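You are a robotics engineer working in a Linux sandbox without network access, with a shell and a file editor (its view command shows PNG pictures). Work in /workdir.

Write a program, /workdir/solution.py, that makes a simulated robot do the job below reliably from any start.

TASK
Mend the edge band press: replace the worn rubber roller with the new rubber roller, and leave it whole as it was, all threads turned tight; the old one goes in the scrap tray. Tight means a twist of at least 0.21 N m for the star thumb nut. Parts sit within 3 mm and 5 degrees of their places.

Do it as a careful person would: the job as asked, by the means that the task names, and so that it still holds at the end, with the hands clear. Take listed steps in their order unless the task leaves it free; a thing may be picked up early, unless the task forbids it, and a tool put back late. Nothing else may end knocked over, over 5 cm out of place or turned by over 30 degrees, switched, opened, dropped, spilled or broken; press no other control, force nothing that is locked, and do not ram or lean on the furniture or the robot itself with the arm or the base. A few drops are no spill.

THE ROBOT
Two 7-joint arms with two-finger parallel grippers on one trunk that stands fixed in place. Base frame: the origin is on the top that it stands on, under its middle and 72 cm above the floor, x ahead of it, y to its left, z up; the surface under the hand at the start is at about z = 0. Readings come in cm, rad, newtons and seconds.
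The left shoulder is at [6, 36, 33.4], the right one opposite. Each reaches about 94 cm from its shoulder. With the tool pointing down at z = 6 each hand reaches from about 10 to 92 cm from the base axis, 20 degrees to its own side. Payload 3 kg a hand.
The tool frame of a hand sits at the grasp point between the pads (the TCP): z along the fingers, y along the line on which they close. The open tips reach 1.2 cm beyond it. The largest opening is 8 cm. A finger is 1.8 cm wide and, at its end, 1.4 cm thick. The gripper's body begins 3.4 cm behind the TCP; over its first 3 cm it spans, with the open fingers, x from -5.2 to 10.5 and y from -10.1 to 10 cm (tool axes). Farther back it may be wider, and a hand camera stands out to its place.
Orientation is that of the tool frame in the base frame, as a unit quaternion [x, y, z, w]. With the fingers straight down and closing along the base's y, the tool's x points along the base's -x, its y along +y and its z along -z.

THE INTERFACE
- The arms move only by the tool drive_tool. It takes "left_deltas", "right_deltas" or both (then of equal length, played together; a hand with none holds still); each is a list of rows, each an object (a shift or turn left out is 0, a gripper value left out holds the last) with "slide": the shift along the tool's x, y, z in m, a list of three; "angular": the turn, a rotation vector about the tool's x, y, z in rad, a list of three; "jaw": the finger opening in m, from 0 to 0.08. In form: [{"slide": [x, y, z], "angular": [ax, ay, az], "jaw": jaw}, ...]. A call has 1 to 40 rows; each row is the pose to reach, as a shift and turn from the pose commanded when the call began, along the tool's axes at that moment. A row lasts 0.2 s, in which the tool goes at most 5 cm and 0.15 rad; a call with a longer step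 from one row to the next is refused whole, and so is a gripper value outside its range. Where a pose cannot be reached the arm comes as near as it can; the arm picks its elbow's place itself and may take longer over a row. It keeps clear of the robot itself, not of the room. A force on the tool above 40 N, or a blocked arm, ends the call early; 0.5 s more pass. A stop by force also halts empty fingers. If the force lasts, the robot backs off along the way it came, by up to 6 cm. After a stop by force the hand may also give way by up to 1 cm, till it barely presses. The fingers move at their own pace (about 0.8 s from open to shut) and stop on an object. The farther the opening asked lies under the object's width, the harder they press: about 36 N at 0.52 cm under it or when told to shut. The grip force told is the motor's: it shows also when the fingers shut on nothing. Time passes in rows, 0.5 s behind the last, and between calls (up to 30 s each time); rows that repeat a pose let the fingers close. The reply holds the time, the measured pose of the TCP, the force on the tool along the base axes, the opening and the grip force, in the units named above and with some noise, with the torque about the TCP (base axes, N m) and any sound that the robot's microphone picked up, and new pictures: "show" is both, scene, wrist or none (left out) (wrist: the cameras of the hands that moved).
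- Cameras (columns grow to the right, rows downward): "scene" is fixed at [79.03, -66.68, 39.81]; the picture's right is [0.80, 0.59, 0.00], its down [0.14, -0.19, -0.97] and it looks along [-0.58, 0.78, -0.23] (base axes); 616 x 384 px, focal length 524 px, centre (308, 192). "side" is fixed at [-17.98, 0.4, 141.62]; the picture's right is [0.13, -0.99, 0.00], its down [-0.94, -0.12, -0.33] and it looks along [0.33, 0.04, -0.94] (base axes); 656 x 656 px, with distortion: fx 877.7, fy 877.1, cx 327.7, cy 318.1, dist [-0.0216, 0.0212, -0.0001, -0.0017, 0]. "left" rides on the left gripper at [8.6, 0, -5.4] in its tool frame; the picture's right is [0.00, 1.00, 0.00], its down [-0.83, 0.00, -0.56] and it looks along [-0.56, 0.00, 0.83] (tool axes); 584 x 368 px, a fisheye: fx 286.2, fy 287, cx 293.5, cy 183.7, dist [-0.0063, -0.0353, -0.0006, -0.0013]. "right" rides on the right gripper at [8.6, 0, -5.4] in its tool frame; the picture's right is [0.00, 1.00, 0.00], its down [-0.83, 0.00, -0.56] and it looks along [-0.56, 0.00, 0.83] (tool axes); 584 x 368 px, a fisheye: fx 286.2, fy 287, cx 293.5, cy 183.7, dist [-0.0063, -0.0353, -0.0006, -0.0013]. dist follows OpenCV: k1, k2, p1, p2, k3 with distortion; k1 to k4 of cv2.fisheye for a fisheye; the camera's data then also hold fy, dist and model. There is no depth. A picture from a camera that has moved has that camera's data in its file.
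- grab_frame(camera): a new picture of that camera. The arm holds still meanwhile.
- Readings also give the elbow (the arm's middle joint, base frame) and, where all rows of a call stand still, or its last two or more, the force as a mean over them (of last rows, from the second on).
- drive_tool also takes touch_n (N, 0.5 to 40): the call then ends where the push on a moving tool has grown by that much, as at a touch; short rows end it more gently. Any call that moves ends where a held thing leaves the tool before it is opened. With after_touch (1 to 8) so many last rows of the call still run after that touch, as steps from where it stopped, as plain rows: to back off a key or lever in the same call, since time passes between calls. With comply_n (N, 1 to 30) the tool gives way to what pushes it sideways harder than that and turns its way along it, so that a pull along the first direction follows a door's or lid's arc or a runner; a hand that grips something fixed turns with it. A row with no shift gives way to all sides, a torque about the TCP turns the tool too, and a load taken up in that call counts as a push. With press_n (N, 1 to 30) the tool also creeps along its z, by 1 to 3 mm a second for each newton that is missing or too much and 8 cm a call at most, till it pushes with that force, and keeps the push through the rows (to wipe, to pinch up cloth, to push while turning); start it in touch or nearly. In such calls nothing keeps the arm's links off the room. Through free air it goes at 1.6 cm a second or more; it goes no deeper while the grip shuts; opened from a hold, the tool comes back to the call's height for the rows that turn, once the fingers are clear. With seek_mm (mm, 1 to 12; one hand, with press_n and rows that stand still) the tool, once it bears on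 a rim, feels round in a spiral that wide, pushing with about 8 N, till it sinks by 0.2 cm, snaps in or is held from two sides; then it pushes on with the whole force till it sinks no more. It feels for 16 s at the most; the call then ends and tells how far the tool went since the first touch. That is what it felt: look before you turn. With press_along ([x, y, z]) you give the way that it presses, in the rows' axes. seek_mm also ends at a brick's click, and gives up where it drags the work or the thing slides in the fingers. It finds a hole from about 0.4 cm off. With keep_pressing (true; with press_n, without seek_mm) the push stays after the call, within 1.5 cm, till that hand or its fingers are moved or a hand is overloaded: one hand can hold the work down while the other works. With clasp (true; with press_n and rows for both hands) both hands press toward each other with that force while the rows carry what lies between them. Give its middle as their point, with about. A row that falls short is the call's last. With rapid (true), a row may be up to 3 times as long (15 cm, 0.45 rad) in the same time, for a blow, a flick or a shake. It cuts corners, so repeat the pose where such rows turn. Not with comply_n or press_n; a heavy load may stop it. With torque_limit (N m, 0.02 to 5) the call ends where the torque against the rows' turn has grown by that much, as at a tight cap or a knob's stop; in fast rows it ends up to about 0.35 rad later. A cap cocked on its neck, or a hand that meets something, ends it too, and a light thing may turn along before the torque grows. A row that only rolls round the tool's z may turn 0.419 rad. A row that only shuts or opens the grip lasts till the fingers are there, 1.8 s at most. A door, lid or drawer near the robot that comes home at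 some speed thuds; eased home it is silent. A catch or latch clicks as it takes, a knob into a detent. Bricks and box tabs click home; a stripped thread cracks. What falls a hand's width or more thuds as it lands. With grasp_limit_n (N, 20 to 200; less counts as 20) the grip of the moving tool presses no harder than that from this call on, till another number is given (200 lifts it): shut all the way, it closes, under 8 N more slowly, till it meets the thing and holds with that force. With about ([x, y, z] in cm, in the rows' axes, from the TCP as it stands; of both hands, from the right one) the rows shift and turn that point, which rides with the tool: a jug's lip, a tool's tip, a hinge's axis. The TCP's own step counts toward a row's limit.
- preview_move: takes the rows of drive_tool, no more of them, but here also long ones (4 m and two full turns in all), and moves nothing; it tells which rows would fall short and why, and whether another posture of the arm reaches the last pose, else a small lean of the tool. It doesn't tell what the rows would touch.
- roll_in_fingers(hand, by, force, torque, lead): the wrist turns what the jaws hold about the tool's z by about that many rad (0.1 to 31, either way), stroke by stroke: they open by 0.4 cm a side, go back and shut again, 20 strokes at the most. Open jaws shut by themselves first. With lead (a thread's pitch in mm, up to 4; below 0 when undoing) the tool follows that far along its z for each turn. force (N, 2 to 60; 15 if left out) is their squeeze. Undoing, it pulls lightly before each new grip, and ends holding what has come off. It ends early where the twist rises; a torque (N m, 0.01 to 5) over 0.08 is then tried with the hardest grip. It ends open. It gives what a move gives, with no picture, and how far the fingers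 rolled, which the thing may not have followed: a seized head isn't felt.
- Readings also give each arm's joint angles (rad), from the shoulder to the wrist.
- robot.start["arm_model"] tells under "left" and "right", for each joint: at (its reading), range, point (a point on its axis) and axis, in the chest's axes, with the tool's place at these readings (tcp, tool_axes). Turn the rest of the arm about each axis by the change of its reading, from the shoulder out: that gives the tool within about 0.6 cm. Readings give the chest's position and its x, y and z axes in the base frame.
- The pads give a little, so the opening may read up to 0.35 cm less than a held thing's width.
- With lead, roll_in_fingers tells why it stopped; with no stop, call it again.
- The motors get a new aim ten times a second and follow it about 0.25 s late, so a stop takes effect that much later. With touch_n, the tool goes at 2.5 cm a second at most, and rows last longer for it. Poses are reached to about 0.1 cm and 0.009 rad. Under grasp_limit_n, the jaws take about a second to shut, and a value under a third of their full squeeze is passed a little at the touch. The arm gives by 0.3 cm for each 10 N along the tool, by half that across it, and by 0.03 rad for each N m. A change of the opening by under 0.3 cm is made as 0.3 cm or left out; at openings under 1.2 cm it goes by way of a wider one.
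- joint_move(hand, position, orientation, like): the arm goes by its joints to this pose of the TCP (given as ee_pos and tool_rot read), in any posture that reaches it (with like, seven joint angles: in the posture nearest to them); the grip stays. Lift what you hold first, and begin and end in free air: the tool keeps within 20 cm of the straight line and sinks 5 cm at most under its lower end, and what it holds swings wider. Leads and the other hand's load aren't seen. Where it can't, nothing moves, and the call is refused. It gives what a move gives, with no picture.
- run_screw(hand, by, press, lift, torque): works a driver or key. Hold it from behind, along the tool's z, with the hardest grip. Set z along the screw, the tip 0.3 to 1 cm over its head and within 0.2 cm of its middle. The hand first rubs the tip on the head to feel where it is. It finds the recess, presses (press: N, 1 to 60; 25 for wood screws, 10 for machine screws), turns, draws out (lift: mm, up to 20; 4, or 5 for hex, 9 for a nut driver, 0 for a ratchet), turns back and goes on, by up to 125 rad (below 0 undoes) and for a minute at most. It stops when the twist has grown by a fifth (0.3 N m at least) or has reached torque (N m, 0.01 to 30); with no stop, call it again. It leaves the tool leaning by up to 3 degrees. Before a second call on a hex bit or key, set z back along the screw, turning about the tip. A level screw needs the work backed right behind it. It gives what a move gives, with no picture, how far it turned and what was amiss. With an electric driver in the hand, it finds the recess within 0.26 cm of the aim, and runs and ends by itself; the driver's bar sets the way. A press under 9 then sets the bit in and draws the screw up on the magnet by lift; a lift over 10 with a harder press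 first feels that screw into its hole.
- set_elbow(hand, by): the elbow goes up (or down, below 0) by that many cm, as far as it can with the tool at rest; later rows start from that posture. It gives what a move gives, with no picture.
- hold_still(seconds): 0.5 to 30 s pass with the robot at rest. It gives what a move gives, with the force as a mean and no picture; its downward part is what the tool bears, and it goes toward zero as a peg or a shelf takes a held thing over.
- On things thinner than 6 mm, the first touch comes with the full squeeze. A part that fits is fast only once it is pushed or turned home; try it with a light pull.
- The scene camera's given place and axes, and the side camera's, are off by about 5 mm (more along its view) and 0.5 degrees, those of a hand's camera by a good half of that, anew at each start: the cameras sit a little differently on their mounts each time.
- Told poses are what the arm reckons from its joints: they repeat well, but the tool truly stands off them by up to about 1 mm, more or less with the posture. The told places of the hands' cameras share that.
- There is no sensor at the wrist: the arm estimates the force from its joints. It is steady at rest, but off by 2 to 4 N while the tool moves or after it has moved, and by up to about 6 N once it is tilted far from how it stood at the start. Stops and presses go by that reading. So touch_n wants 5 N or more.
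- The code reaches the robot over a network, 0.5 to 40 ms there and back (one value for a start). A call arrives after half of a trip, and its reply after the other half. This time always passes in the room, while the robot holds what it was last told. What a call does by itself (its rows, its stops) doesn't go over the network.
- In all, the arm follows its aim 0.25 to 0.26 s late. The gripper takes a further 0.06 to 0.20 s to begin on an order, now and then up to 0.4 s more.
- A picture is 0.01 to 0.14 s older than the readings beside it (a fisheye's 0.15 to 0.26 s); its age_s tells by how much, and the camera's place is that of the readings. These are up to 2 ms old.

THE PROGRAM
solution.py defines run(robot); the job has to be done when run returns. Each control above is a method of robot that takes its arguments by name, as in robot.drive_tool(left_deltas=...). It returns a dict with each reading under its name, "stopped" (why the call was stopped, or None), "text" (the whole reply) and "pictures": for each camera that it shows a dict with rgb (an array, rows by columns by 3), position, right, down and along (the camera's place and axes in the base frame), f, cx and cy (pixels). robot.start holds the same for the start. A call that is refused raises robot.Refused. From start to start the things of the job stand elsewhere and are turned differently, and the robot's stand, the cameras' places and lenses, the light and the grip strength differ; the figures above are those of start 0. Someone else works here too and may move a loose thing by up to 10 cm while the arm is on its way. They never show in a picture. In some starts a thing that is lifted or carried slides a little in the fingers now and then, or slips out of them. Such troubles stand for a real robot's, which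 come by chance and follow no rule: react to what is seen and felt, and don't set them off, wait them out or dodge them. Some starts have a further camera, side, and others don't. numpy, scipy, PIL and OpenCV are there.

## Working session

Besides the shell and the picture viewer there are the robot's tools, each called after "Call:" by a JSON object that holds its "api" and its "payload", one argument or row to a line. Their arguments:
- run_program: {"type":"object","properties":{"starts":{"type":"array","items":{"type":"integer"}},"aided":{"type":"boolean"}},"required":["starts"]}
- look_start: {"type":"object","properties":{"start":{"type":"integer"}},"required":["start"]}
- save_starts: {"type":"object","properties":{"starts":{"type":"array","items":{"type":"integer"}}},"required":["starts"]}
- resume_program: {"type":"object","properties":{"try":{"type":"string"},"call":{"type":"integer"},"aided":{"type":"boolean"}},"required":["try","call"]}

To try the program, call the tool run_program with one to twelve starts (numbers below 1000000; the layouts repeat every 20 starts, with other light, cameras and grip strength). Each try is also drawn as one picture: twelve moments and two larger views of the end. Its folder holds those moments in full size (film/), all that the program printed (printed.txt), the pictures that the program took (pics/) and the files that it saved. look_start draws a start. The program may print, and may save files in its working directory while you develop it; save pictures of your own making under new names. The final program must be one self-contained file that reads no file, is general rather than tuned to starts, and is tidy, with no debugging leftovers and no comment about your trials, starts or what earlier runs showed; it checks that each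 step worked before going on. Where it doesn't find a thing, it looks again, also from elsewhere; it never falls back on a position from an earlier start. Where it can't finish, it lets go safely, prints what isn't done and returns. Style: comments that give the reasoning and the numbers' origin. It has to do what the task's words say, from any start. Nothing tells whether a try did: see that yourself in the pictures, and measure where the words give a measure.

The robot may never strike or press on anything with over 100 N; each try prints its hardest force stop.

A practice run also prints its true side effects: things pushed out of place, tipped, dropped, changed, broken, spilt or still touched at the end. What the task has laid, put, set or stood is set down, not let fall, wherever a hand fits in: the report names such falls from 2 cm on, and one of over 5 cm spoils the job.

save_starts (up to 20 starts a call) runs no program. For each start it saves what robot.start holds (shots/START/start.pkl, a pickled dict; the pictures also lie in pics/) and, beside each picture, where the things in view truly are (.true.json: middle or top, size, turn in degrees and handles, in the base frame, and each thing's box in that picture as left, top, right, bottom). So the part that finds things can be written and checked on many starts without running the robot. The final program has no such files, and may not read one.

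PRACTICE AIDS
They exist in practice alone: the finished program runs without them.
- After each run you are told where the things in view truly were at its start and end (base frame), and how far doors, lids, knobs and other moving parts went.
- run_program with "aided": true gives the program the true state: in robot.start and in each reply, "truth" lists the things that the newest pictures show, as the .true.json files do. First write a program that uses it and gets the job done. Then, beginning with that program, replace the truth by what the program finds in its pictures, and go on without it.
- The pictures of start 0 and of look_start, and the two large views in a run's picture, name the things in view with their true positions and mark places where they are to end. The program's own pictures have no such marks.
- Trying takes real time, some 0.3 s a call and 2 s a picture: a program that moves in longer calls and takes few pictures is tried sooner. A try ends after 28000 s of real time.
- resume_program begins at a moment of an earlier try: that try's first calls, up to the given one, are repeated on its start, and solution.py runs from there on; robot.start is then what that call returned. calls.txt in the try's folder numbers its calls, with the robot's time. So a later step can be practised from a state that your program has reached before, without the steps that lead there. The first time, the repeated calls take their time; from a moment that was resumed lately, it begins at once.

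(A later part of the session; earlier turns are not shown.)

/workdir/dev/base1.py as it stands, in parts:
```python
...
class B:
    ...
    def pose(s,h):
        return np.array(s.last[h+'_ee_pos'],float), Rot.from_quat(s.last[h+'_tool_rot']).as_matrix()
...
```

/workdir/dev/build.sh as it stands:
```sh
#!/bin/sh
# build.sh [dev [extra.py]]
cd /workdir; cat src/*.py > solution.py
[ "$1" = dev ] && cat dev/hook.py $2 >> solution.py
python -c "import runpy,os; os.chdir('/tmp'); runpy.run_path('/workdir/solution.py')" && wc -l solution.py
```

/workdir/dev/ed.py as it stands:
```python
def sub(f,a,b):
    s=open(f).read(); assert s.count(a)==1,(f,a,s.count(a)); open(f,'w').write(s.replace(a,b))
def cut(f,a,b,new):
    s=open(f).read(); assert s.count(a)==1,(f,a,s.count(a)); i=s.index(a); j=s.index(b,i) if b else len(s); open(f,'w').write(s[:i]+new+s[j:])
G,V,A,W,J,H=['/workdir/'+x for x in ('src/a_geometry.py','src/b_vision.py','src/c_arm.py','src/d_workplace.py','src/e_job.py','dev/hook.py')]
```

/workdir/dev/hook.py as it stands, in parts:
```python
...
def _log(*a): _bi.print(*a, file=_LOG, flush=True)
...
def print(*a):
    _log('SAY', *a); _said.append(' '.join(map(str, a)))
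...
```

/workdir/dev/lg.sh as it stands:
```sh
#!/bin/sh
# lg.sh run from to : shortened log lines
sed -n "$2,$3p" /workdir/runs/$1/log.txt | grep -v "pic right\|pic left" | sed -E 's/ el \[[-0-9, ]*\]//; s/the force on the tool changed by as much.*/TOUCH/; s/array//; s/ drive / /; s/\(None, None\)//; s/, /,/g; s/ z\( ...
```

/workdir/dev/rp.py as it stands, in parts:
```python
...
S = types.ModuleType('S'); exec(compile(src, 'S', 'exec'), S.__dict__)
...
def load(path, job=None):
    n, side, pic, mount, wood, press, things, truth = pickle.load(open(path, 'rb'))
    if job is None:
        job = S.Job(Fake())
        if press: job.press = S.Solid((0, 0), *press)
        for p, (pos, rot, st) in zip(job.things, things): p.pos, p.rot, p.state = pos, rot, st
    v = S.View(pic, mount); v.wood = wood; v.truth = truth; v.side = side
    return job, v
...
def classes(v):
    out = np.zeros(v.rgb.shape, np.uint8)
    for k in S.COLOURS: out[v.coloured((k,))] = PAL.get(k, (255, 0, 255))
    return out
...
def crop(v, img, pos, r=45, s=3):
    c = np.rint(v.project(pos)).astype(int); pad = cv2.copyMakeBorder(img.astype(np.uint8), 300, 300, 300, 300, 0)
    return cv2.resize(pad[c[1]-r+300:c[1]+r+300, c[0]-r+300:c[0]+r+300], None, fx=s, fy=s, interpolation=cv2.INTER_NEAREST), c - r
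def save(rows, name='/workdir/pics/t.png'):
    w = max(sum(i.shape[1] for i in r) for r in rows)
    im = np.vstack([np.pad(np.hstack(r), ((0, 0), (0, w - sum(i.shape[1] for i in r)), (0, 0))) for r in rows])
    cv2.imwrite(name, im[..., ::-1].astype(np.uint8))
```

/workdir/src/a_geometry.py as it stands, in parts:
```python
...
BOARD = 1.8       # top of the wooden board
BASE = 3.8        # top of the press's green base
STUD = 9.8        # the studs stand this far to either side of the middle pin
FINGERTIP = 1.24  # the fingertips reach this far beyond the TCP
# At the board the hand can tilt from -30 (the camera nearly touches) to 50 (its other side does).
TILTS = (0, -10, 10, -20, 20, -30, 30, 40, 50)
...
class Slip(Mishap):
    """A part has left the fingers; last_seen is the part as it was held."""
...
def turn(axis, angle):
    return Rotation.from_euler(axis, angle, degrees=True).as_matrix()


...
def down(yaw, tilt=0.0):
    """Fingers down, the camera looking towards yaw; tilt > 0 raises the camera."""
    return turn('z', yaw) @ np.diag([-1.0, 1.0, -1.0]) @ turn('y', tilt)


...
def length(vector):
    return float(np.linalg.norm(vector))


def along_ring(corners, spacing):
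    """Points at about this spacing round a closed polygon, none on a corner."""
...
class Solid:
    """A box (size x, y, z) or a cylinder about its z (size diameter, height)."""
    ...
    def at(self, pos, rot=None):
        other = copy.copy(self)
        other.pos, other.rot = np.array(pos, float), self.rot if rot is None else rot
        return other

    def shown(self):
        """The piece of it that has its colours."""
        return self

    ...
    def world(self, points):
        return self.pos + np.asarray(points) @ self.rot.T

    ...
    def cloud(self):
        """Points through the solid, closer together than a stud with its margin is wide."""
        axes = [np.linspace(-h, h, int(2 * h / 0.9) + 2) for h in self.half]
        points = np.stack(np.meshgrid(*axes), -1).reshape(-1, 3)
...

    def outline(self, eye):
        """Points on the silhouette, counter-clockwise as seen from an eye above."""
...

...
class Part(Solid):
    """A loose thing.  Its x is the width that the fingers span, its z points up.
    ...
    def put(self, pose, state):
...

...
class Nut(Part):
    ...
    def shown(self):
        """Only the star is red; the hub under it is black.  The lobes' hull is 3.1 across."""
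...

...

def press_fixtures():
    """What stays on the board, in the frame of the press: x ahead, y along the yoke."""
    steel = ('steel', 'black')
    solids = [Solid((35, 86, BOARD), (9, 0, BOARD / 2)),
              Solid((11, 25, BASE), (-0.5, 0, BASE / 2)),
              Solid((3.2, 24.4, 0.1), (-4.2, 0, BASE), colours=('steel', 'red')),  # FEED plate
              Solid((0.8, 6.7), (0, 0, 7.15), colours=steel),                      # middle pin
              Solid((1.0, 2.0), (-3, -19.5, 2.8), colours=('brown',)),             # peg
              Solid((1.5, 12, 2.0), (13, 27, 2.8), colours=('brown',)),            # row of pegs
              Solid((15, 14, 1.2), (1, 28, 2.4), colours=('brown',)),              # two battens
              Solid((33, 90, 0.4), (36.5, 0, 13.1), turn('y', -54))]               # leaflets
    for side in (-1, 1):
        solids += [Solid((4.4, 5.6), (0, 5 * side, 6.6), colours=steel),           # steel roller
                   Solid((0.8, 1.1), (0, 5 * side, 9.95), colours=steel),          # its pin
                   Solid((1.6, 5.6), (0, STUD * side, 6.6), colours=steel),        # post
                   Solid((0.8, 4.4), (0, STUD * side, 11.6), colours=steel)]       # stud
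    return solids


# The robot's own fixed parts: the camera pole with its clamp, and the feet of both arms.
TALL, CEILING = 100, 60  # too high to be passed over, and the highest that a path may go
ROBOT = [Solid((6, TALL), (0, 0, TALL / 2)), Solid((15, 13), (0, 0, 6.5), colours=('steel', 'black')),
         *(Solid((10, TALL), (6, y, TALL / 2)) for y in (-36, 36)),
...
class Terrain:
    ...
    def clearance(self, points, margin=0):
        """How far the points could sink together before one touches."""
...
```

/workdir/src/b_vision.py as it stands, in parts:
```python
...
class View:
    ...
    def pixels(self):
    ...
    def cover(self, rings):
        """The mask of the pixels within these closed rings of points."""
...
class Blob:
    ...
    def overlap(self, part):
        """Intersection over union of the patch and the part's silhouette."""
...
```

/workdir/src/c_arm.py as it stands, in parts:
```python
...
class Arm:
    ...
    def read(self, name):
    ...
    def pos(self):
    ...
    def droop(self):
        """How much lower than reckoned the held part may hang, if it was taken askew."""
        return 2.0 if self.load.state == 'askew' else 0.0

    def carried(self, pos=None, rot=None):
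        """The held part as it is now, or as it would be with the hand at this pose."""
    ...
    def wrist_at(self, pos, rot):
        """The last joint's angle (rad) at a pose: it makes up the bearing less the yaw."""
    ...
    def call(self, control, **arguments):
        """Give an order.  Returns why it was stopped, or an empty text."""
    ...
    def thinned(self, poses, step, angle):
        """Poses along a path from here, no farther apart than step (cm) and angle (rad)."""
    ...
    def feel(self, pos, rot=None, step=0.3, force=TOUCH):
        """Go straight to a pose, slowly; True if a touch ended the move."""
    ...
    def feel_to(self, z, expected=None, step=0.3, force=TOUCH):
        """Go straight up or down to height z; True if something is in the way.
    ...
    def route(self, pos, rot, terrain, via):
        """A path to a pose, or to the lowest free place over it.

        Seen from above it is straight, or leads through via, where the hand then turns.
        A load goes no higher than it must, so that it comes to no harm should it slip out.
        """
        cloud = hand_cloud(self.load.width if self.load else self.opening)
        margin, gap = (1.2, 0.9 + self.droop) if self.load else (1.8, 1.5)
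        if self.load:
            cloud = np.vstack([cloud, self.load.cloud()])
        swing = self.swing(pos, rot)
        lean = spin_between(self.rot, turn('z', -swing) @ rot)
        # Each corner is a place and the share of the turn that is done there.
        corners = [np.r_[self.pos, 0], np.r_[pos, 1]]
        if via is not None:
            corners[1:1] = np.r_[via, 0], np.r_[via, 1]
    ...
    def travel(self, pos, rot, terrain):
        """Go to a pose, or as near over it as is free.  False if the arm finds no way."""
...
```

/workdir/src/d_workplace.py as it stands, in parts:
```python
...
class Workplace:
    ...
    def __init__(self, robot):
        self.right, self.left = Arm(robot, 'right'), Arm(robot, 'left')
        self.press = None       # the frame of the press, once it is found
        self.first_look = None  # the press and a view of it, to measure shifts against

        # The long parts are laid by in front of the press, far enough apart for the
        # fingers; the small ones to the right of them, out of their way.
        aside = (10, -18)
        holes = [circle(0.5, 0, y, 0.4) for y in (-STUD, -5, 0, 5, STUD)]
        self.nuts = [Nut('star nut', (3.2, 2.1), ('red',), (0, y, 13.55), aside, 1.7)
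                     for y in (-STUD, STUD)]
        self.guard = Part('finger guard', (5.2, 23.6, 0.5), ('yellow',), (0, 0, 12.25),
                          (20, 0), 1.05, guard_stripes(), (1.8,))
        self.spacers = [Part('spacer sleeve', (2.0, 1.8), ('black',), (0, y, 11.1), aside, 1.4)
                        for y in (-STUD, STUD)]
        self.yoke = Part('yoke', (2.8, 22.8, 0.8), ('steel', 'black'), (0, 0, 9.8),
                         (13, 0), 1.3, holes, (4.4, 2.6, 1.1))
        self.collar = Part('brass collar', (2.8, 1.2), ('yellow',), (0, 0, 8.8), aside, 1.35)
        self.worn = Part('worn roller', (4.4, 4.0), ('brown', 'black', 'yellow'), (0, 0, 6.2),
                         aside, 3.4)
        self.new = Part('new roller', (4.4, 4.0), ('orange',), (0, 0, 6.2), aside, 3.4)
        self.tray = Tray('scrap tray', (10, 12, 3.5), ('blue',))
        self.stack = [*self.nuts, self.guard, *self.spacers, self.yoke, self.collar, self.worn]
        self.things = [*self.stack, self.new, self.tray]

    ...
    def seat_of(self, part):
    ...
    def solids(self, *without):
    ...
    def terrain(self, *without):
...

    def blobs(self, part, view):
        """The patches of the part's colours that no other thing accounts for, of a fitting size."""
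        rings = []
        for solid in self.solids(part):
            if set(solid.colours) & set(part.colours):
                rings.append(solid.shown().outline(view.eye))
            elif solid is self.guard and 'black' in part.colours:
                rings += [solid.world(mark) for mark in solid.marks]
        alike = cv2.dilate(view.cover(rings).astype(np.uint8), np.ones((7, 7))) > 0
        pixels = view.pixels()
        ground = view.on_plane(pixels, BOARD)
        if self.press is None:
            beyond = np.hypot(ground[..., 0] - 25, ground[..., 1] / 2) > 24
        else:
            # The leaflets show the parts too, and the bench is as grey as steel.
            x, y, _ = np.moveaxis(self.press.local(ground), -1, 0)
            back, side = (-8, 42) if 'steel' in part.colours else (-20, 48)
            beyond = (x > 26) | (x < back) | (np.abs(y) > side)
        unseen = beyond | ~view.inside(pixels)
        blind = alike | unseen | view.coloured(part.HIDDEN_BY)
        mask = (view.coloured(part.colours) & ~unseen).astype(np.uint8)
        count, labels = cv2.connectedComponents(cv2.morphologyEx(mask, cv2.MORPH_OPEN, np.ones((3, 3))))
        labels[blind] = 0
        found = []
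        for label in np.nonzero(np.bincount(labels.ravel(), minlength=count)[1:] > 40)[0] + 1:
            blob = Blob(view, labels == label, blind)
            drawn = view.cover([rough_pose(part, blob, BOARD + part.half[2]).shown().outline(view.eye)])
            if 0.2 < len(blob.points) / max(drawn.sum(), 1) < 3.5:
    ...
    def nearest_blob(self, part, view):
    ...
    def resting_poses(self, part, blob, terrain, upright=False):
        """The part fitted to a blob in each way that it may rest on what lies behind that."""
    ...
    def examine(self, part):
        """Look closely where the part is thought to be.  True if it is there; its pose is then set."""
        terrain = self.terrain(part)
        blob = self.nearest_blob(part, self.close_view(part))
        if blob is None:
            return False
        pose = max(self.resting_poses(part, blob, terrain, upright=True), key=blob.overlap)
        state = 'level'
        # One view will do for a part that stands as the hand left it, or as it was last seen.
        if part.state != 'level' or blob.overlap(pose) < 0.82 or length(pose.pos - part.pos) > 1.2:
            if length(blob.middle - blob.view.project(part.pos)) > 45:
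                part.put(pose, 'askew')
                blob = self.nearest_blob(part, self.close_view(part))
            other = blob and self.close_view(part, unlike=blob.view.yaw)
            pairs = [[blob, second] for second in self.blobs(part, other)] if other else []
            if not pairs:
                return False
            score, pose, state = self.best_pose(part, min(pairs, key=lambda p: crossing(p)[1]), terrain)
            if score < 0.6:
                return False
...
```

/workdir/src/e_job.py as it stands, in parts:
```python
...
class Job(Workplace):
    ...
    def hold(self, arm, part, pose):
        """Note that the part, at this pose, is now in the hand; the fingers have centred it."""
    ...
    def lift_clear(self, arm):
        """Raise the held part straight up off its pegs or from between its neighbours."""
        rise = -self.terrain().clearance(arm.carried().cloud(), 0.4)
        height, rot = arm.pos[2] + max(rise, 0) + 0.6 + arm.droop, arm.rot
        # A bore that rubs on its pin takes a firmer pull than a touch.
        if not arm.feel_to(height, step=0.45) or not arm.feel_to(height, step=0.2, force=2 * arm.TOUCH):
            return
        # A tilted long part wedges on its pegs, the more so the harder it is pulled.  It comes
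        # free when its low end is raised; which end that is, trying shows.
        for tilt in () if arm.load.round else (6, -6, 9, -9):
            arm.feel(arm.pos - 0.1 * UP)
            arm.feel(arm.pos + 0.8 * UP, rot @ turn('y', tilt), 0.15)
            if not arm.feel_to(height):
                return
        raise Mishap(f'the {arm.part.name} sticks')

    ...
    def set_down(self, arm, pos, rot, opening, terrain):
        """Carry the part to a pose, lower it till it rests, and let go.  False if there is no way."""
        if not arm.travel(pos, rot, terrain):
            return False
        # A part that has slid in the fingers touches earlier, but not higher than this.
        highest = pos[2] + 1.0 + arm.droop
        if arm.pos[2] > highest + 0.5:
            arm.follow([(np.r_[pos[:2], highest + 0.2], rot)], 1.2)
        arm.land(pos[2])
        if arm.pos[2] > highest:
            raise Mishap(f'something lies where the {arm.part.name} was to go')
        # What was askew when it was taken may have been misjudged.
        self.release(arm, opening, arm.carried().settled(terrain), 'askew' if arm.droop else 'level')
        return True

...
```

View /workdir/pics/t.png

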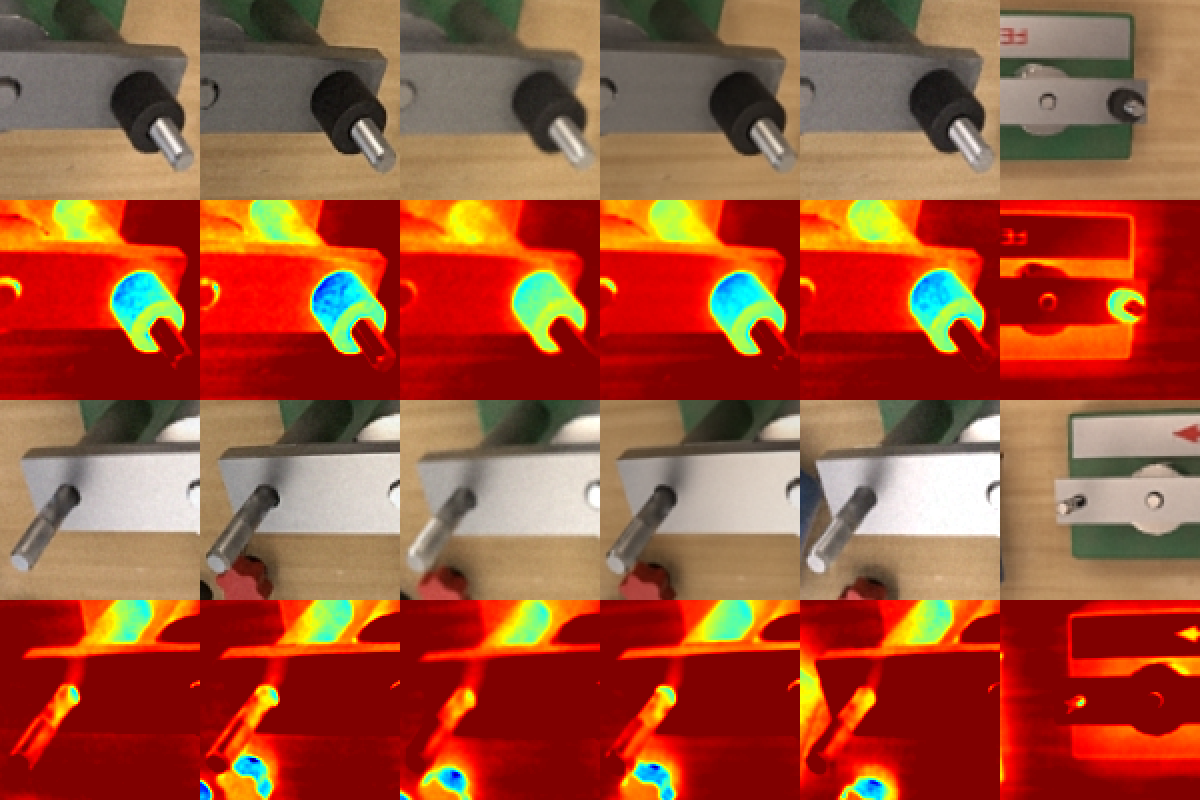

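```bash
cd /workdir; grep -n -E "^(SAY|DROP|DRAGGED|STEP|EXAM|FEEL|INHAND)" runs/025_start67/log.txt | grep -i -E "spacer|DRAG" | sed -E "s/, 'err'.*//; s/ +/ /g" | cut -c1-150; echo; n=$(grep -n "something lies" runs/025_start68/log.txt | head -1 | cut -d: -f1); dev/lg.sh 025_start68 $((n-16)) $((n+50)) 150 | sed -E "s/,'err'.*//"
```

```text
136:STEP 162 t327 take_off spacer sleeve
150:INHAND release spacer sleeve [-0.02 -0.02 -0.05] tilt 0
153:STEP 181 t356 take_off spacer sleeve
166:INHAND release spacer sleeve [-0.1 0.05 -0.04] tilt 0
288:EXAM spacer sleeve False askew [ 50.49 -25.84 2.7 ] lean 0 yaw -3.76 ('TRUE', [50.6, -25.8, 2.7], 0, -69.0
300:EXAM spacer sleeve True level [ 50.45 -25.94 2.7 ] lean 0 yaw -16.17 ('TRUE', [50.6, -25.8, 2.7], 0, -69.0
330:EXAM spacer sleeve False level [ 50.45 -25.94 2.7 ] lean 0 yaw -16.17 ('TRUE', [50.6, -25.8, 2.7], 0, -69.0
343:EXAM spacer sleeve True level [ 50.49 -25.91 2.7 ] lean 0 yaw -20.14 ('TRUE', [50.6, -25.8, 2.7], 0, -69.0
377:EXAM spacer sleeve True level [ 50.51 -25.88 2.7 ] lean 0 yaw -7.03 ('TRUE', [50.6, -25.8, 2.7], 0, -69.0
406:STEP 495 t804 put_on spacer sleeve
414:EXAM spacer sleeve True askew [ 50.48 -25.83 2.8 ] lean 90 yaw 120.59 ('TRUE', [50.6, -25.8, 2.7], 0, -69.0
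423:EXAM spacer sleeve True askew [ 40.78 -26.17 2.8 ] lean 90 yaw 99.55 ('TRUE', [40.9, -26.1, 2.7], 0, -130.0
435:INHAND release spacer sleeve [0.07 0.03 0.06] tilt 70
443:EXAM spacer sleeve True askew [ 38.77 -13.95 2.8 ] lean 90 yaw 60.33 ('TRUE', [38.9, -13.9, 2.8], 90, 150.0
455:INHAND release spacer sleeve [-0.07 0. 0.05] tilt 150
463:EXAM spacer sleeve True level [ 39.02 -13.66 2.7 ] lean 0 yaw -3.82 ('TRUE', [39.1, -13.6, 2.7], 180, 115.0
478:INHAND release spacer sleeve [0.03 0.01 0.03] tilt 180
481:STEP 581 t930 put_on spacer sleeve
487:EXAM spacer sleeve False askew [ 50.48 -25.83 2.8 ] lean 90 yaw 120.59 ('TRUE', [50.6, -25.8, 2.7], 0, -69.0
499:EXAM spacer sleeve True askew [ 50.48 -25.83 2.8 ] lean 90 yaw 113.13 ('TRUE', [50.6, -25.8, 2.7], 0, -69.0
508:EXAM spacer sleeve True askew [ 50.62 -25.68 2.37] lean 13 yaw -11.75 ('TRUE', [50.6, -25.8, 2.7], 0, -69.0
517:DRAGGED spacer sleeve [ 51.6 -25.9 2.4] True
523:EXAM spacer sleeve True level [ 51.43 -25.98 2.7 ] lean 0 yaw -1.24 ('TRUE', [51.5, -26.0, 2.7], 0, -70.0
535:INHAND release spacer sleeve [ 0. -0.03 0.01] tilt 0
540:EXAM spacer sleeve True level [ 38.69 -14.12 2.7 ] lean 0 yaw 0.69 ('TRUE', [38.8, -14.1, 2.7], 0, -10.0
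553:INHAND release spacer sleeve [-0.07 0. 0.07] tilt 0

EXAM worn roller True level [50.04 -7.91 3.8 ] lean 0 yaw -0.07 ('TRUE',[50.0,-7.8,3.8],0,-100.0
266 t480 r 10 [50.62,-7.3,37.98] yaw 44.67 F [0.5,-0.4,1.8] gap 5.88 q [0.59,-0.208] 
268 t483 r 13 [55.99,-35.84,54.15] yaw 0.34 F [0.6,0.1,0.6] gap 5.88 q [0.368,0.045] 
269 t484 joint r 0 [56.04,-36.02,53.99] yaw -0.11 F [0.9,-0.5,0.5] gap 5.88 q [0.649,0.089] 
270 t486 joint l 0 [41.3,0.59,53.98] yaw -44.92 F [0.2,-0.5,1.0] gap 8.0 q [0.789,0.003] 
271 t488 l 2 [41.35,0.6,53.99] yaw -45.03 F [0.1,-0.8,1.2] gap 7.4 q [0.789,0.002] 
273 t492 l 17 [49.92,-7.84,8.52] yaw -40.24 F [1.3,0.7,-1.5] gap 7.4 q [0.754,0.103] 
274 t493 l 6 T [50.07,-7.89,5.82] yaw -39.88 F [0.5,0.1,0.9] gap 7.4 q [0.752,0.106] 
275 t494 l 2 T [50.1,-7.93,5.43] yaw -39.88 F [0.8,-0.2,0.6] gap 7.4 q [0.752,0.108] 
276 t495 l 2 T [50.03,-7.9,5.25] yaw -39.88 F [1.1,-0.6,0.9] gap 7.4 q [0.754,0.108] 
277 t497 l 2 [50.05,-7.87,5.22] yaw -39.88 F [1.1,-0.2,0.8] gap 4.36 q [0.752,0.106] 
278 t498 l 2 T [50.01,-7.87,5.82] yaw -39.88 F [0.2,-1.4,-0.5] gap 4.36 q [0.752,0.108] 
280 t503 l 21 [29.24,-19.19,6.84] yaw -40.13 F [2.0,-0.5,7.8] gap 4.28 q [1.11,0.518] 
281 t504 l 3 T [29.24,-19.3,6.81] yaw -40.24 F [0.7,-2.5,1.0] gap 4.24 q [1.108,0.518] TOUCH
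282 t505 l 5 T [29.33,-19.09,6.79] yaw -40.13 F [1.5,-0.5,0.1] gap 4.24 q [1.107,0.517] TOUCH
SAY Trying again,as something lies where the worn roller was to go.
283 t507 l 6 T [29.33,-19.08,9.42] yaw -40.13 F [1.5,0.5,-0.8] gap 4.24 q [1.101,0.513] 
285 t512 l 20 [49.9,-8.0,8.1] yaw -39.77 F [1.1,0.4,0.0] gap 4.24 q [0.766,0.112] 
286 t514 l 9 T [49.97,-8.08,6.79] yaw -39.77 F [0.7,-1.0,-0.5] gap 4.24 q [0.764,0.113] TOUCH
287 t515 l 7 T [49.91,-8.0,6.78] yaw -39.77 F [0.8,-0.5,0.2] gap 4.24 q [0.764,0.113] TOUCH
INHAND release worn roller [ 0.74 -0.09 0.66] tilt 42
289 t516 l 2 [49.9,-7.99,6.77] yaw -39.77 F [1.3,-1.0,-0.9] gap 5.84 q [0.761,0.11] 
290 t518 l 3 [49.89,-7.98,8.5] yaw -39.77 F [1.0,-0.2,-0.6] gap 5.84 q [0.759,0.11] 
291 t518 l 2 [49.89,-7.99,8.49] yaw -39.77 F [1.1,-0.2,-0.6] gap 5.84 q [0.759,0.11] 
292 t520 l 2 [49.88,-8.0,8.6] yaw -39.77 F [1.2,0.0,-0.8] gap 5.84 q [0.759,0.11] 
294 t522 l 11 [49.94,-8.05,37.99] yaw -39.88 F [1.1,0.6,-0.3] gap 5.84 q [0.73,0.103] 
296 t526 l 17 [56.14,35.89,54.0] yaw 0.23 F [0.5,-0.9,-0.2] gap 5.84 q [0.318,0.042] 
297 t527 joint l 0 [56.0,35.98,53.96] yaw 0.23 F [1.4,-0.2,-0.6] gap 5.84 q [0.627,0.086] 
298 t530 joint r 0 [41.41,-0.73,54.01] yaw 44.77 F [-1.2,0.8,1.5] gap 5.88 q [0.817,0.005] 
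300 t533 r 8 [36.82,3.05,35.99] yaw 0.09 z(-0.422 0.002) F [1.6,1.4,3.5] gap 5.88 q [0.775,0.705] 
304 t537 r 11 [45.94,-11.14,11.95] yaw 0.23 F [1.0,1.4,1.3] gap 5.88 q [0.644,0.536] 
EXAM spacer sleeve False level [ 44.86 -11.05 2.7 ] lean 0 yaw -0.00 ('TRUE',[40.1,-10.0,2.7],0,-24.0
308 t541 r 11 [36.98,2.98,36.07] yaw -0.14 z(-0.424 0.002) F [2.3,-0.8,2.4] gap 5.88 q [0.719,0.709] 
312 t546 r 11 [39.89,-14.64,13.06] yaw -0.23 F [1.7,-0.6,0.5] gap 5.88 q [0.572,0.562] 
316 t550 r 12 [39.06,-13.56,13.09] yaw 75.30 F [0.5,0.7,1.4] gap 5.88 q [0.595,-0.726] 
BEST 0.85 askew
EXAM spacer sleeve True askew [ 38.99 -14.97 2.7 ] lean 39 yaw -97.72 ('TRUE',[38.9,-15.2,2.7],0,-111.0
320 t555 r 2 [38.23,-13.97,11.83] yaw 75.21 F [2.1,0.3,0.8] gap 5.88 q [0.593,-0.696] 
324 t559 r 12 [39.07,-15.01,11.71] yaw -0.23 F [0.8,0.8,0.4] gap 5.88 q [0.562,0.579] 
BEST 1.01 level
EXAM brass collar True level [ 36.59 -15.45 2.4 ] lean 0 yaw -0.45 ('TRUE',[36.6,-15.4,2.4],0,-143.0
328 t566 r 10 [39.19,-15.1,37.98] yaw -0.12 F [2.0,0.4,-0.7] gap 5.88 q [0.607,0.579] 
330 t569 r 12 [55.96,-35.95,54.04] yaw 0.00 F [1.1,1.8,1.3] gap 5.88 q [0.45,0.058] 
331 t570 joint r 0 [56.01,-35.96,53.99] yaw 0.00 F [1.3,0.3,0.5] gap 5.88 q [0.667,0.091] 
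332 t572 joint l 0 [41.45,0.72,53.99] yaw -45.03 F [0.1,-1.1,0.5] gap 5.84 q [0.771,-0.005] 
334 t577 l 17 [29.6,-19.11,14.51] yaw -0.11 F [1.4,-1.4,-0.2] gap 5.84 q [0.97,1.246] 
338 t580 l 4 [22.1,-22.73,14.53] yaw 12.06 F [0.3,-1.5,0.1] gap 5.84 q [1.115,1.599] 
342 t585 l 12 [21.87,-22.99,14.53] yaw -62.93 F [1.5,-0.3,0.3] gap 5.84 q [0.906,0.394] 
BEST 1.03 level
EXAM scrap tray True level [ 21.75 -22.95 3.55] lean 0 yaw 12.21 ('TRUE',[21.5,-22.7,3.6],0,-78.0
346 t590 l 12 [21.99,-22.9,14.48] yaw 11.93 F [1.5,-0.4,-0.5] gap 5.84 q [1.115,1.599] 
EXAM scrap tray True level [ 21.96 -22.68 3.55] lean 0 yaw 11.96 ('TRUE',[21.5,-22.7,3.6],0,-78.0
350 t594 l 9 [21.96,-22.79,38.05] yaw 11.93 F [1.3,-1.5,-1.3] gap 5.84 q [1.077,1.543] 
352 t599 l 25 [55.91,36.14,53.67] yaw 0.34 F [1.4,-0.2,0.0] gap 5.84 q [0.675,0.098] 
```

```bash
cd /workdir; cat > dev/tr.py <<'EOF'
"""tr.py run : when things truly moved between saved views."""
import sys,glob,pickle,numpy as np
last={}
for f in sorted(glob.glob(f'/workdir/runs/{sys.argv[1]}/v*.pkl')):
    n,side,pic,mount,wood,press,things,truth=pickle.load(open(f,'rb'))
    if not int(sys.argv[2])<=n<=int(sys.argv[3]): continue
    out=[]
    for t in truth or []:
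        if 'centre' in t and any(k in t['name'] for k in ('rubber','collar','yoke','spacer','guard','nut','scrap')):
            key=t['name']; c=np.array(t['centre'])
            if not any(np.linalg.norm(c-o)<0.4 for o in last.get(key,[])):
                last.setdefault(key,[]).append(c); out.append(f"{key.split()[0]} {t['centre']} {t['tilt']}")
    if out: print(n,side,'; '.join(out))
EOF
python dev/tr.py 025_start68 200 420; grep -n "STEP\|SAY" runs/025_start68/log.txt | sed -n '8,16p'; cat > /tmp/t.py <<'EOF'
import sys; sys.path.insert(0,'/workdir/dev')
from rp import *
import glob,re
rows=[[],[]]
L=open('runs/025_start67/log.txt').read().split('\n')
for ln in (288,330,414,487,508):
    n=max(int(l.split()[0]) for l in L[:ln] if 'pic right' in l and glob.glob('runs/025_start67/v%04d.pkl'%int(l.split()[0])))
    job,v=load('runs/025_start67/v%04d.pkl'%n); p=np.array([50.5,-25.9,2.7])
    a,o=crop(v,v.rgb,p,40,3); b,_=crop(v,classes(v),p,40,3); rows[0].append(a); rows[1].append(b); print(n,v.eye)
save(rows)
EOF
python /tmp/t.py
```

```text
207 right new [26.1, -8.3, 3.8] 0; brass [38.0, -15.0, 2.4] 0; roller [40.9, 13.1, 2.2] 0; spacer [44.9, -11.1, 2.7] 0; spacer [40.1, -10.0, 2.7] 0; finger [47.9, 13.1, 2.1] 0; star [44.0, -5.1, 2.9] 0; star [38.2, -5.0, 2.9] 0; worn [27.9, 13.0, 6.2] 0; scrap [28.9, -19.0, 3.6] 0
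254 left worn [50.0, -7.8, 3.8] 0
302 right brass [36.6, -15.4, 2.4] 0; spacer [38.9, -15.2, 2.7] 0; worn [47.6, -6.3, 3.8] 0; scrap [21.5, -22.7, 3.6] 0
391 left worn [21.9, -22.6, 4.2] 0
138:STEP 161 t322 take_off yoke
157:STEP 182 t352 take_off brass collar
175:STEP 202 t382 scrap worn roller
237:SAY Trying again, as something lies where the worn roller was to go.
322:STEP 395 t656 put_on new roller
351:STEP 429 t708 put_on brass collar
368:SAY Trying again, as the brass collar slipped out of the fingers.
398:STEP 485 t778 put_on yoke
429:STEP 519 t838 put_on spacer sleeve
349 [ 42.73229156 -25.66769189  17.72965444]
404 [ 42.6065141  -25.86715389  17.78056629]
507 [ 48.69261472 -18.60745261  17.70074213]
590 [ 42.76359817 -25.68655425  17.76952795]
622 [ 48.24083949 -33.15743428  17.8498097 ]
```

View /workdir/pics/t.png

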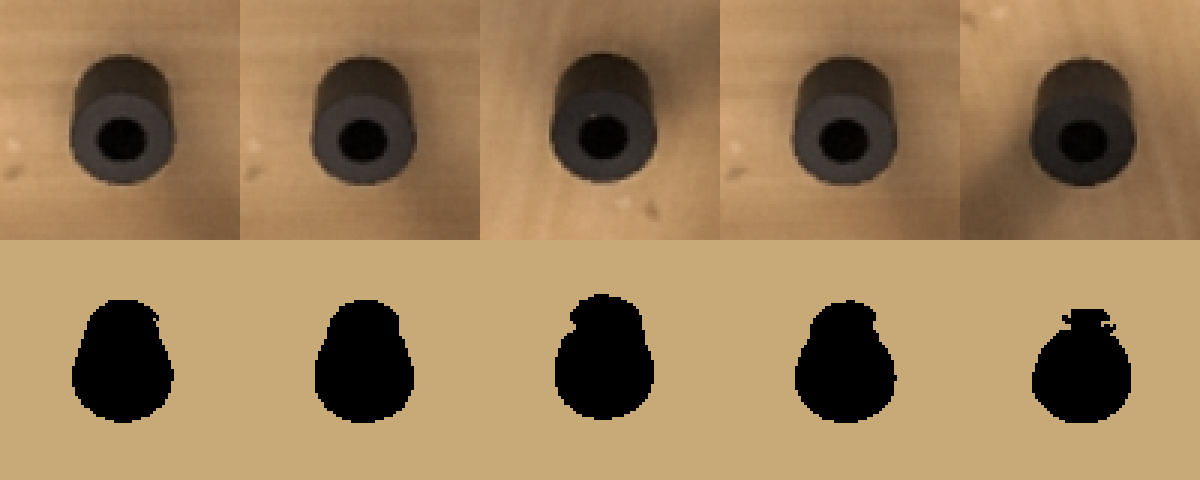

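```bash
cd /workdir; ls runs/025_start68/v02[5-9]*; cat > /tmp/t.py <<'EOF'
import sys; sys.path.insert(0,'/workdir/dev')
from rp import *
np.set_printoptions(precision=1,suppress=True)
job,v=load(sys.argv[1])
for p in job.things: print(p.name,p.pos,p.state)
A=S.Arm
A.pos=property(lambda s:s._p.copy()); A.rot=property(lambda s:s._r); A.wrist=property(lambda s:s.wrist_at(s._p,s._r))
a=job.left; a._p,a._r=np.array([50.05,-7.87,5.22]),S.down(-39.88)
job.worn.put(job.worn.at((50.04,-7.91,3.8),np.eye(3)),'level'); job.hold(a,job.worn,job.worn); a._p[2]=5.82
T=job.terrain()
path=a.route(np.array([29.24,-19.19,5.6]),S.down(-40),T,None)
print(np.array([p for p,_ in path]).T)
print(np.array([p for p,_ in a.thinned(path,1.5,0.13)]).T)
EOF
python /tmp/t.py $(ls runs/025_start68/v02[5-9]* | tail -1); sed -n 205,216p runs/025_start68/log.txt | cut -c1-170
```

```text
runs/025_start68/v0254.pkl
runs/025_start68/v0264.pkl
star nut [38.1 -5.   2.8] level
star nut [44.  -5.1  2.8] level
finger guard [47.9 13.2  2. ] level
spacer sleeve [ 40.1 -10.    2.7] level
spacer sleeve [ 44.9 -11.1   2.7] level
yoke [40.9 13.1  2.2] level
brass collar [ 38.  -15.    2.4] level
worn roller [50.  -7.8  3.8] level
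new roller [26.1 -8.4  3.8] level
scrap tray [ 29.4 -19.1   3.5] level
[[ 50.   49.4  48.7  48.   47.3  46.6  45.9  45.2  44.5  43.8  43.1  42.4
   41.7  41.   40.3  39.6  39.   38.3  37.6  36.9  36.2  35.5  34.8  34.1
   33.4  32.7  32.   31.3  30.6  29.9  29.2  29.2]
 [ -7.9  -8.2  -8.6  -9.   -9.4  -9.8 -10.1 -10.5 -10.9 -11.3 -11.6 -12.
  -12.4 -12.8 -13.2 -13.5 -13.9 -14.3 -14.7 -15.  -15.4 -15.8 -16.2 -16.5
  -16.9 -17.3 -17.7 -18.1 -18.4 -18.8 -19.2 -19.2]
 [  6.1   6.1   7.9   7.9   7.9   7.9   7.9   7.9   7.9   7.9   7.9   7.9
    7.9   7.9   7.9   7.9   7.9   9.6   9.6   9.6   9.6   9.6   9.6   9.6
    9.6   9.6   9.6   9.6   9.6   9.6   7.4   6.5]]
[[ 49.2  48.7  47.6  46.3  45.   43.8  42.5  41.3  40.   38.9  38.3  37.2
   35.9  34.7  33.4  32.1  30.9  29.8  29.4  29.2]
 [ -8.3  -8.6  -9.2  -9.9 -10.6 -11.3 -12.  -12.7 -13.3 -14.  -14.2 -14.9
  -15.6 -16.2 -16.9 -17.6 -18.3 -18.9 -19.1 -19.2]
 [  6.4   7.8   7.9   7.9   7.9   7.9   7.9   7.9   7.9   8.1   9.4   9.6
    9.6   9.6   9.6   9.6   9.6   9.3   7.9   6.5]]
242 pic right
INHAND release worn roller [-0.02  0.04  0.03] tilt 0
243 t446 drive r 2  [50.02, -7.82, 5.23] yaw 50.05 z(0.002 -0.004) F [1.4, -0.6, 0.8] gap 5.88 q [0.543, -0.276] el [24, -25, 58]  
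244 t448 drive r 4  [49.96, -7.92, 8.52] yaw 50.05 z(0.002 -0.004) F [-0.2, 0.6, -1.3] gap 5.88 q [0.536, -0.281] el [22, -26, 60]  
246 t450 drive r 11  [50.0, -7.97, 38.04] yaw 50.06 z(0.001 0.007) F [1.3, -0.2, 1.1] gap 5.88 q [0.504, -0.316] el [10, -33, 66]  
248 t453 drive r 12  [56.15, -35.95, 54.05] yaw 0.34 z(-0.006 -0.004) F [2.0, 0.1, 0.4] gap 5.88 q [0.201, 0.019] el [9, -37, 66]  
249 t455 joint r 0  [56.01, -35.98, 54.04] yaw -0.11 z(0.004 -0.000) F [0.4, 1.3, -0.1] gap 5.88 q [0.658, 0.093] el [9, -39, 66] (None, None) 
250 t456 joint l 0  [41.27, 0.62, 54.02] yaw -45.03 z(0.003 0.001) F [1.6, 0.6, -0.3] gap 8.0 q [0.778, 0.002] el [8, 34, 66] (None, None) 
252 t460 drive l 17  [29.38, -19.27, 14.55] yaw -0.11 z(-0.002 -0.002) F [0.7, -1.1, -0.3] gap 8.0 q [0.977, 1.248] el [16, 18, 59]  
254 pic left
EXAM scrap tray True level [ 29.37 -19.1    3.55] lean 0 yaw -0.18 ('TRUE', [28.9, -19.0, 3.6], 0, -90.0, 'err', array([ 0.47, -0.1 , -0.05]))
256 t464 drive l 9  [29.35, -19.36, 38.01] yaw -0.23 z(-0.004 0.002) F [-0.2, -0.7, 0.4] gap 8.0 q [0.939, 1.192] el [12, 25, 64]  
```

```bash
cd /workdir; grep -H "^INHAND" runs/0{13,14,15,16,17,18,19,20,21,22,23,24,25}_*/log.txt | python -c "
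import sys,re,numpy as np
n=0
for l in sys.stdin:
    m=re.search(r'runs/(\S+)/log.txt:INHAND \w+ (.*) \[(.*)\] tilt (\d+)',l); v=np.array(m[3].split(),float); n+=1
    if np.abs(v).max()>0.3: print(m[1],m[2],v,m[4])
print(n)
" | column -c 200
```

```text
bash: column: command not found
grep: runs/018_*/log.txt: No such file or directory
grep: runs/019_*/log.txt: No such file or directory
grep: runs/021_*/log.txt: No such file or directory
Traceback (most recent call last):
  File "<string>", line 5, in <module>
    m=re.search(r'runs/(\S+)/log.txt:INHAND \w+ (.*) \[(.*)\] tilt (\d+)',l); v=np.array(m[3].split(),float); n+=1
                                                                                         ~^^^
TypeError: 'NoneType' object is not subscriptable
```

```bash
cd /workdir; cat > dev/inh.py <<'EOF'
import sys,re,glob,numpy as np
n=0
for f in sorted(glob.glob('/workdir/runs/0*/log.txt')):
    r=f.split('/')[3]
    if r<sys.argv[1]: continue
    out=[]
    for l in open(f):
        m=re.search(r'INHAND \w+ (.*) \[(.*)\] tilt (\d+)',l)
        if m:
            v=np.array(m[2].split(),float); n+=1
            if np.abs(v).max()>0.3: out.append(f"{m[1].split()[0]}{v.round(1).tolist()}{m[3]}".replace(' ',''))
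    if out: print(r,*out)
print(n)
EOF
python dev/inh.py 006
```

```text
016_start0 yoke[0.2,-0.0,-0.4]0 yoke[0.0,-0.0,-0.4]1
016_start1 yoke[-0.0,-0.0,-0.3]0
016_start13 yoke[0.2,0.1,-0.4]0
016_start17 yoke[0.2,-0.1,-0.5]0 yoke[0.1,0.0,-0.4]0
017_start2 yoke[-0.0,-0.0,-0.4]1
017_start25 worn[0.4,0.0,-0.1]1
017_start39 spacer[0.2,0.0,-0.3]11
017_start7 yoke[0.0,-0.0,0.3]0
020_start29 brass[-0.1,-0.0,0.4]0
020_start35 star[0.9,0.1,-0.2]160
022_start34 new[0.3,-0.0,0.8]0
023_start20 brass[0.1,-0.0,0.4]180
023_start35 star[-0.3,-0.0,-1.1]149
023_start36 spacer[-0.2,0.1,0.4]0
023_start41 spacer[0.2,0.0,-0.4]90 brass[0.1,-0.0,0.4]180
023_start54 yoke[-0.0,0.0,0.5]180
023_start58 star[-0.3,-0.2,-0.3]53 spacer[-0.1,-0.0,0.4]0 star[-0.1,-0.3,-0.4]50
024_start26 worn[0.5,-0.1,1.5]52
024_start36 worn[0.1,0.0,-0.3]4
025_start60 finger[0.0,0.0,0.5]0
025_start68 star[0.1,0.0,0.7]0 worn[0.7,-0.1,0.7]42
025_start69 star[-0.1,0.0,0.6]1
652
```

```bash
cd /workdir; cat > /tmp/e8.py <<'EOF'
import sys; sys.path.insert(0,'/workdir/dev')
from ed import *
sub(A,"margin, gap = (1.2, 0.9 + self.droop) if self.load else (1.8, 1.5)","margin, gap = (1.2, SLIDE + 0.7 + self.droop) if self.load else (1.8, 1.5)")
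sub(G,"# At the board the hand can tilt","SLIDE = 1.2       # a held part may slide this far down in the fingers, unnoticed\n# At the board the hand can tilt")
sub(J,"+ 0.6 + arm.droop, arm.rot","+ SLIDE + arm.droop, arm.rot")
sub(J,'''        # A part that has slid in the fingers touches earlier, but not higher than this.
        highest = pos[2] + 1.0 + arm.droop
''','''        highest = pos[2] + SLIDE + arm.droop  # at which the part may touch down
''')
sub(A,"return 2.0 if self.load.state == 'askew' else 0.0","return 1.5 if self.load.state == 'askew' else 0.0")
sub(W,'''        self.worn = Part('worn roller', (4.4, 4.0), ('brown', 'black', 'yellow'), (0, 0, 6.2),
                         aside, 3.4)''','''        self.worn = Part('worn roller', (4.4, 4.0), ('brown', 'black'), (0, 0, 6.2), aside, 3.4)''')
cut(W,"    def blobs(self, part, view):","        pixels = view.pixels()",'''    def look_alikes(self, part, view):
        """The mask of the pixels in which other things may show the part's colours."""
        mask = np.zeros(view.rgb.shape[:2], np.uint8)
        # Higher things are drawn later, since they hide lower ones.
        for solid in sorted(self.solids(part), key=lambda solid: solid.pos[2]):
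            if solid.colours:
                alike = bool(set(solid.colours) & set(part.colours))
                mask[view.cover([solid.shown().outline(view.eye)])] = alike
            if solid in (self.guard, self.yoke) and 'black' in part.colours:
                # Steel looks black only on its shaded sides; of these tops only the marks do.
                top = solid.world(solid.half * [(-1, -1, 1), (1, -1, 1), (1, 1, 1), (-1, 1, 1)])
                mask[view.cover([along_ring(top, 0.4)])] = False
                mask[view.cover([solid.world(mark) for mark in solid.marks])] = True
        return cv2.dilate(mask, np.ones((7, 7))) > 0

    def blobs(self, part, view):
        """The patches of the part's colours that no other thing accounts for, of a fitting size."""
''')
sub(W,"blind = alike | unseen |","blind = unseen | self.look_alikes(part, view) |")
sub(W,'''        # One view will do for a part that stands as the hand left it, or as it was last seen.
        if part.state != 'level' or blob.overlap(pose) < 0.82 or length(pose.pos - part.pos) > 1.2:
''','''        # One view will do for a part that stands as the hand left it, or as it was last seen.
        # The farther it is from there, the better it has to fit.
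        if part.state != 'level' or blob.overlap(pose) < 0.62 + 0.25 * length(pose.pos - part.pos):
''')
EOF
python /tmp/e8.py; dev/build.sh dev
cat > /tmp/t.py <<'EOF'
import sys; sys.path.insert(0,'/workdir/dev')
from rp import *
import glob,re
np.set_printoptions(precision=2,suppress=True)
rows=[[],[]]
def test(job,v,p):
    p.state='askew'; T=job.terrain(p); b=job.nearest_blob(p,v)
    if b is None: return print(p.name,'none')
    s=job.seat_of(p); pose=max(job.resting_poses(p,b,T,True),key=b.overlap)
    print(p.name,'seat overlap %.2f'%b.overlap(s),'rest',pose.pos-s.pos,'%.2f'%b.overlap(pose))
    a,o=crop(v,v.rgb,s.pos,50,2); m=v.rgb.copy(); m[b.blind]=(0,0,255); m[(b.mask>0)&~b.blind]=(255,0,0); rows[0].append(a); rows[1].append(crop(v,m,s.pos,50,2)[0])
for run in ['025_start61','025_start62','025_start63','025_start65']:
    L=open(f'runs/{run}/log.txt').read().split('\n')
    n=[int(l.split()[1]) for l in L if l.startswith('STEP') and 'put_on spacer' in l][1]
    fs=sorted(f for f in glob.glob(f'runs/{run}/v*.pkl') if int(f[-8:-4])>n)
    for f in fs[:4]:
        job,v=load(f)
        if np.linalg.norm(v.eye[:2]-job.press.pos[:2])<10 and v.eye[2]<30: break
    test(job,v,job.spacers[1])
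job,v=load('runs/025_start60/v0232.pkl'); test(job,v,job.collar)
save(rows)
EOF
python /tmp/t.py
```

```text
1972 solution.py
spacer sleeve seat overlap 0.62 rest [-2.52 -2.72  3.6 ] 0.24
spacer sleeve seat overlap 0.69 rest [-2.48 -2.87  3.6 ] 0.26
spacer sleeve seat overlap 0.61 rest [-2.23 -2.61  3.6 ] 0.24
spacer sleeve seat overlap 0.67 rest [-2.46 -2.88  3.6 ] 0.24
brass collar seat overlap 0.90 rest [-1.  -0.1  2.3] 0.73
```

View /workdir/pics/t.png

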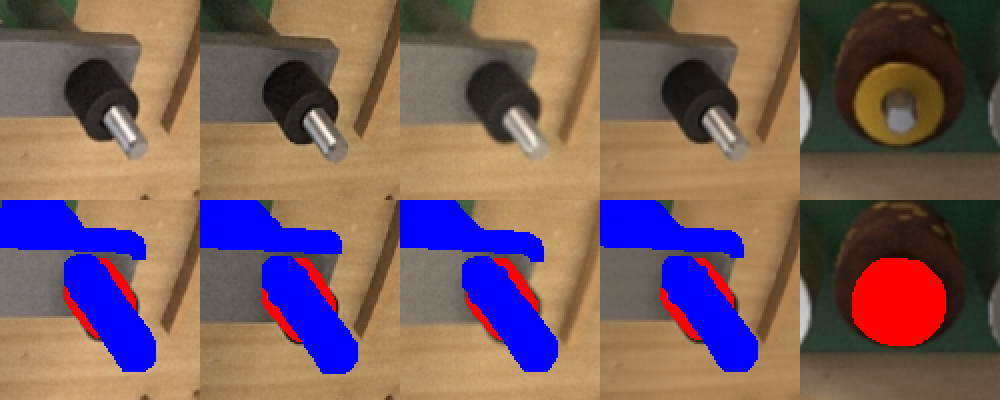

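```bash
cd /workdir; cat > /tmp/e9.py <<'EOF'
import sys; sys.path.insert(0,'/workdir/dev')
from ed import *
cut(G,"def press_fixtures():","\n\n# The robot's own",'''def press_fixtures():
    """What stays on the board, in the frame of the press: x ahead, y along the yoke."""
    bright, shaded = ('steel',), ('steel', 'black')
    solids = [Solid((35, 86, BOARD), (9, 0, BOARD / 2)),
              Solid((11, 25, BASE), (-0.5, 0, BASE / 2)),
              Solid((3.2, 24.4, 0.1), (-4.2, 0, BASE), colours=('steel', 'red')),  # FEED plate
              Solid((0.8, 6.7), (0, 0, 7.15), colours=bright),                     # middle pin
              Solid((1.0, 2.0), (-3, -19.5, 2.8), colours=('brown',)),             # peg
              Solid((1.5, 12, 2.0), (13, 27, 2.8), colours=('brown',)),            # row of pegs
              Solid((15, 14, 1.2), (1, 28, 2.4), colours=('brown',)),              # two battens
              Solid((33, 90, 0.4), (36.5, 0, 13.1), turn('y', -54))]               # leaflets
    for side in (-1, 1):
        solids += [Solid((4.4, 5.6), (0, 5 * side, 6.6), colours=shaded),          # steel roller
                   Solid((0.8, 1.1), (0, 5 * side, 9.95), colours=bright),         # its pin
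                   Solid((1.6, 5.6), (0, STUD * side, 6.6), colours=shaded),       # post
                   Solid((0.8, 4.4), (0, STUD * side, 11.6), colours=bright)]      # stud
    return solids
''')
EOF
python /tmp/e9.py; dev/build.sh dev; python /tmp/t.py
cat > dev/exp_peg.py <<'EOF'

# practice: let the load go while it is on, or just over, its pegs
def _extra(px, J):
    global _rng
    _rng = np.random.default_rng(int(abs(px.start['right_ee_pos'][0] * 100 + px.start['left_ee_pos'][1] * 1000)) + SEED)
_seen = set()
def _drop(arm):
    arm.call('drive_tool', **{f'{arm.side}_deltas': [{'jaw': (arm.load.width + 0.6) / 100}] * 2})
    part, arm.load = arm.carried(), None
    arm.opening = part.width + 0.6
    _log('DROP', part.name, np.round(part.pos, 1))
    raise Slip(arm, part)
_lift = Job.lift_clear
def lift_clear(self, arm):
    key = (id(arm.part), 'off')
    if key not in _seen and arm.load.state == 'seated':
        _seen.add(key)
        if _rng.random() < CHANCE:
            rise = -self.terrain().clearance(arm.carried().cloud(), 0.4)
            arm.feel_to(arm.pos[2] + _rng.uniform(0.1, max(rise, 0) + 1.8), step=0.45); _drop(arm)
    return _lift(self, arm)
Job.lift_clear = lift_clear
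_lower = Job.lower_onto_pegs
def lower_onto_pegs(self, pos, rot, terrain, slack):
    arm = self.right; key = (id(arm.part), 'on')
    if key not in _seen:
        _seen.add(key)
        if _rng.random() < CHANCE:
            arm.travel(pos, rot, terrain); arm.feel(np.r_[pos[:2], arm.pos[2] - _rng.uniform(0.05, 1.9)], rot); _drop(arm)
    return _lower(self, pos, rot, terrain, slack)
Job.lower_onto_pegs = lower_onto_pegs
CHANCE, SEED = 0.55, 0
EOF
dev/build.sh dev dev/exp_peg.py
```

```text
1972 solution.py
spacer sleeve seat overlap 0.84 rest [-2.59 -2.78  3.6 ] 0.45
spacer sleeve seat overlap 0.86 rest [-2.53 -2.91  3.6 ] 0.46
spacer sleeve seat overlap 0.81 rest [-2.33 -2.69  3.6 ] 0.45
spacer sleeve seat overlap 0.85 rest [-2.41 -2.84  3.6 ] 0.45
brass collar seat overlap 0.90 rest [-1.  -0.1  2.3] 0.73
2004 solution.py
```

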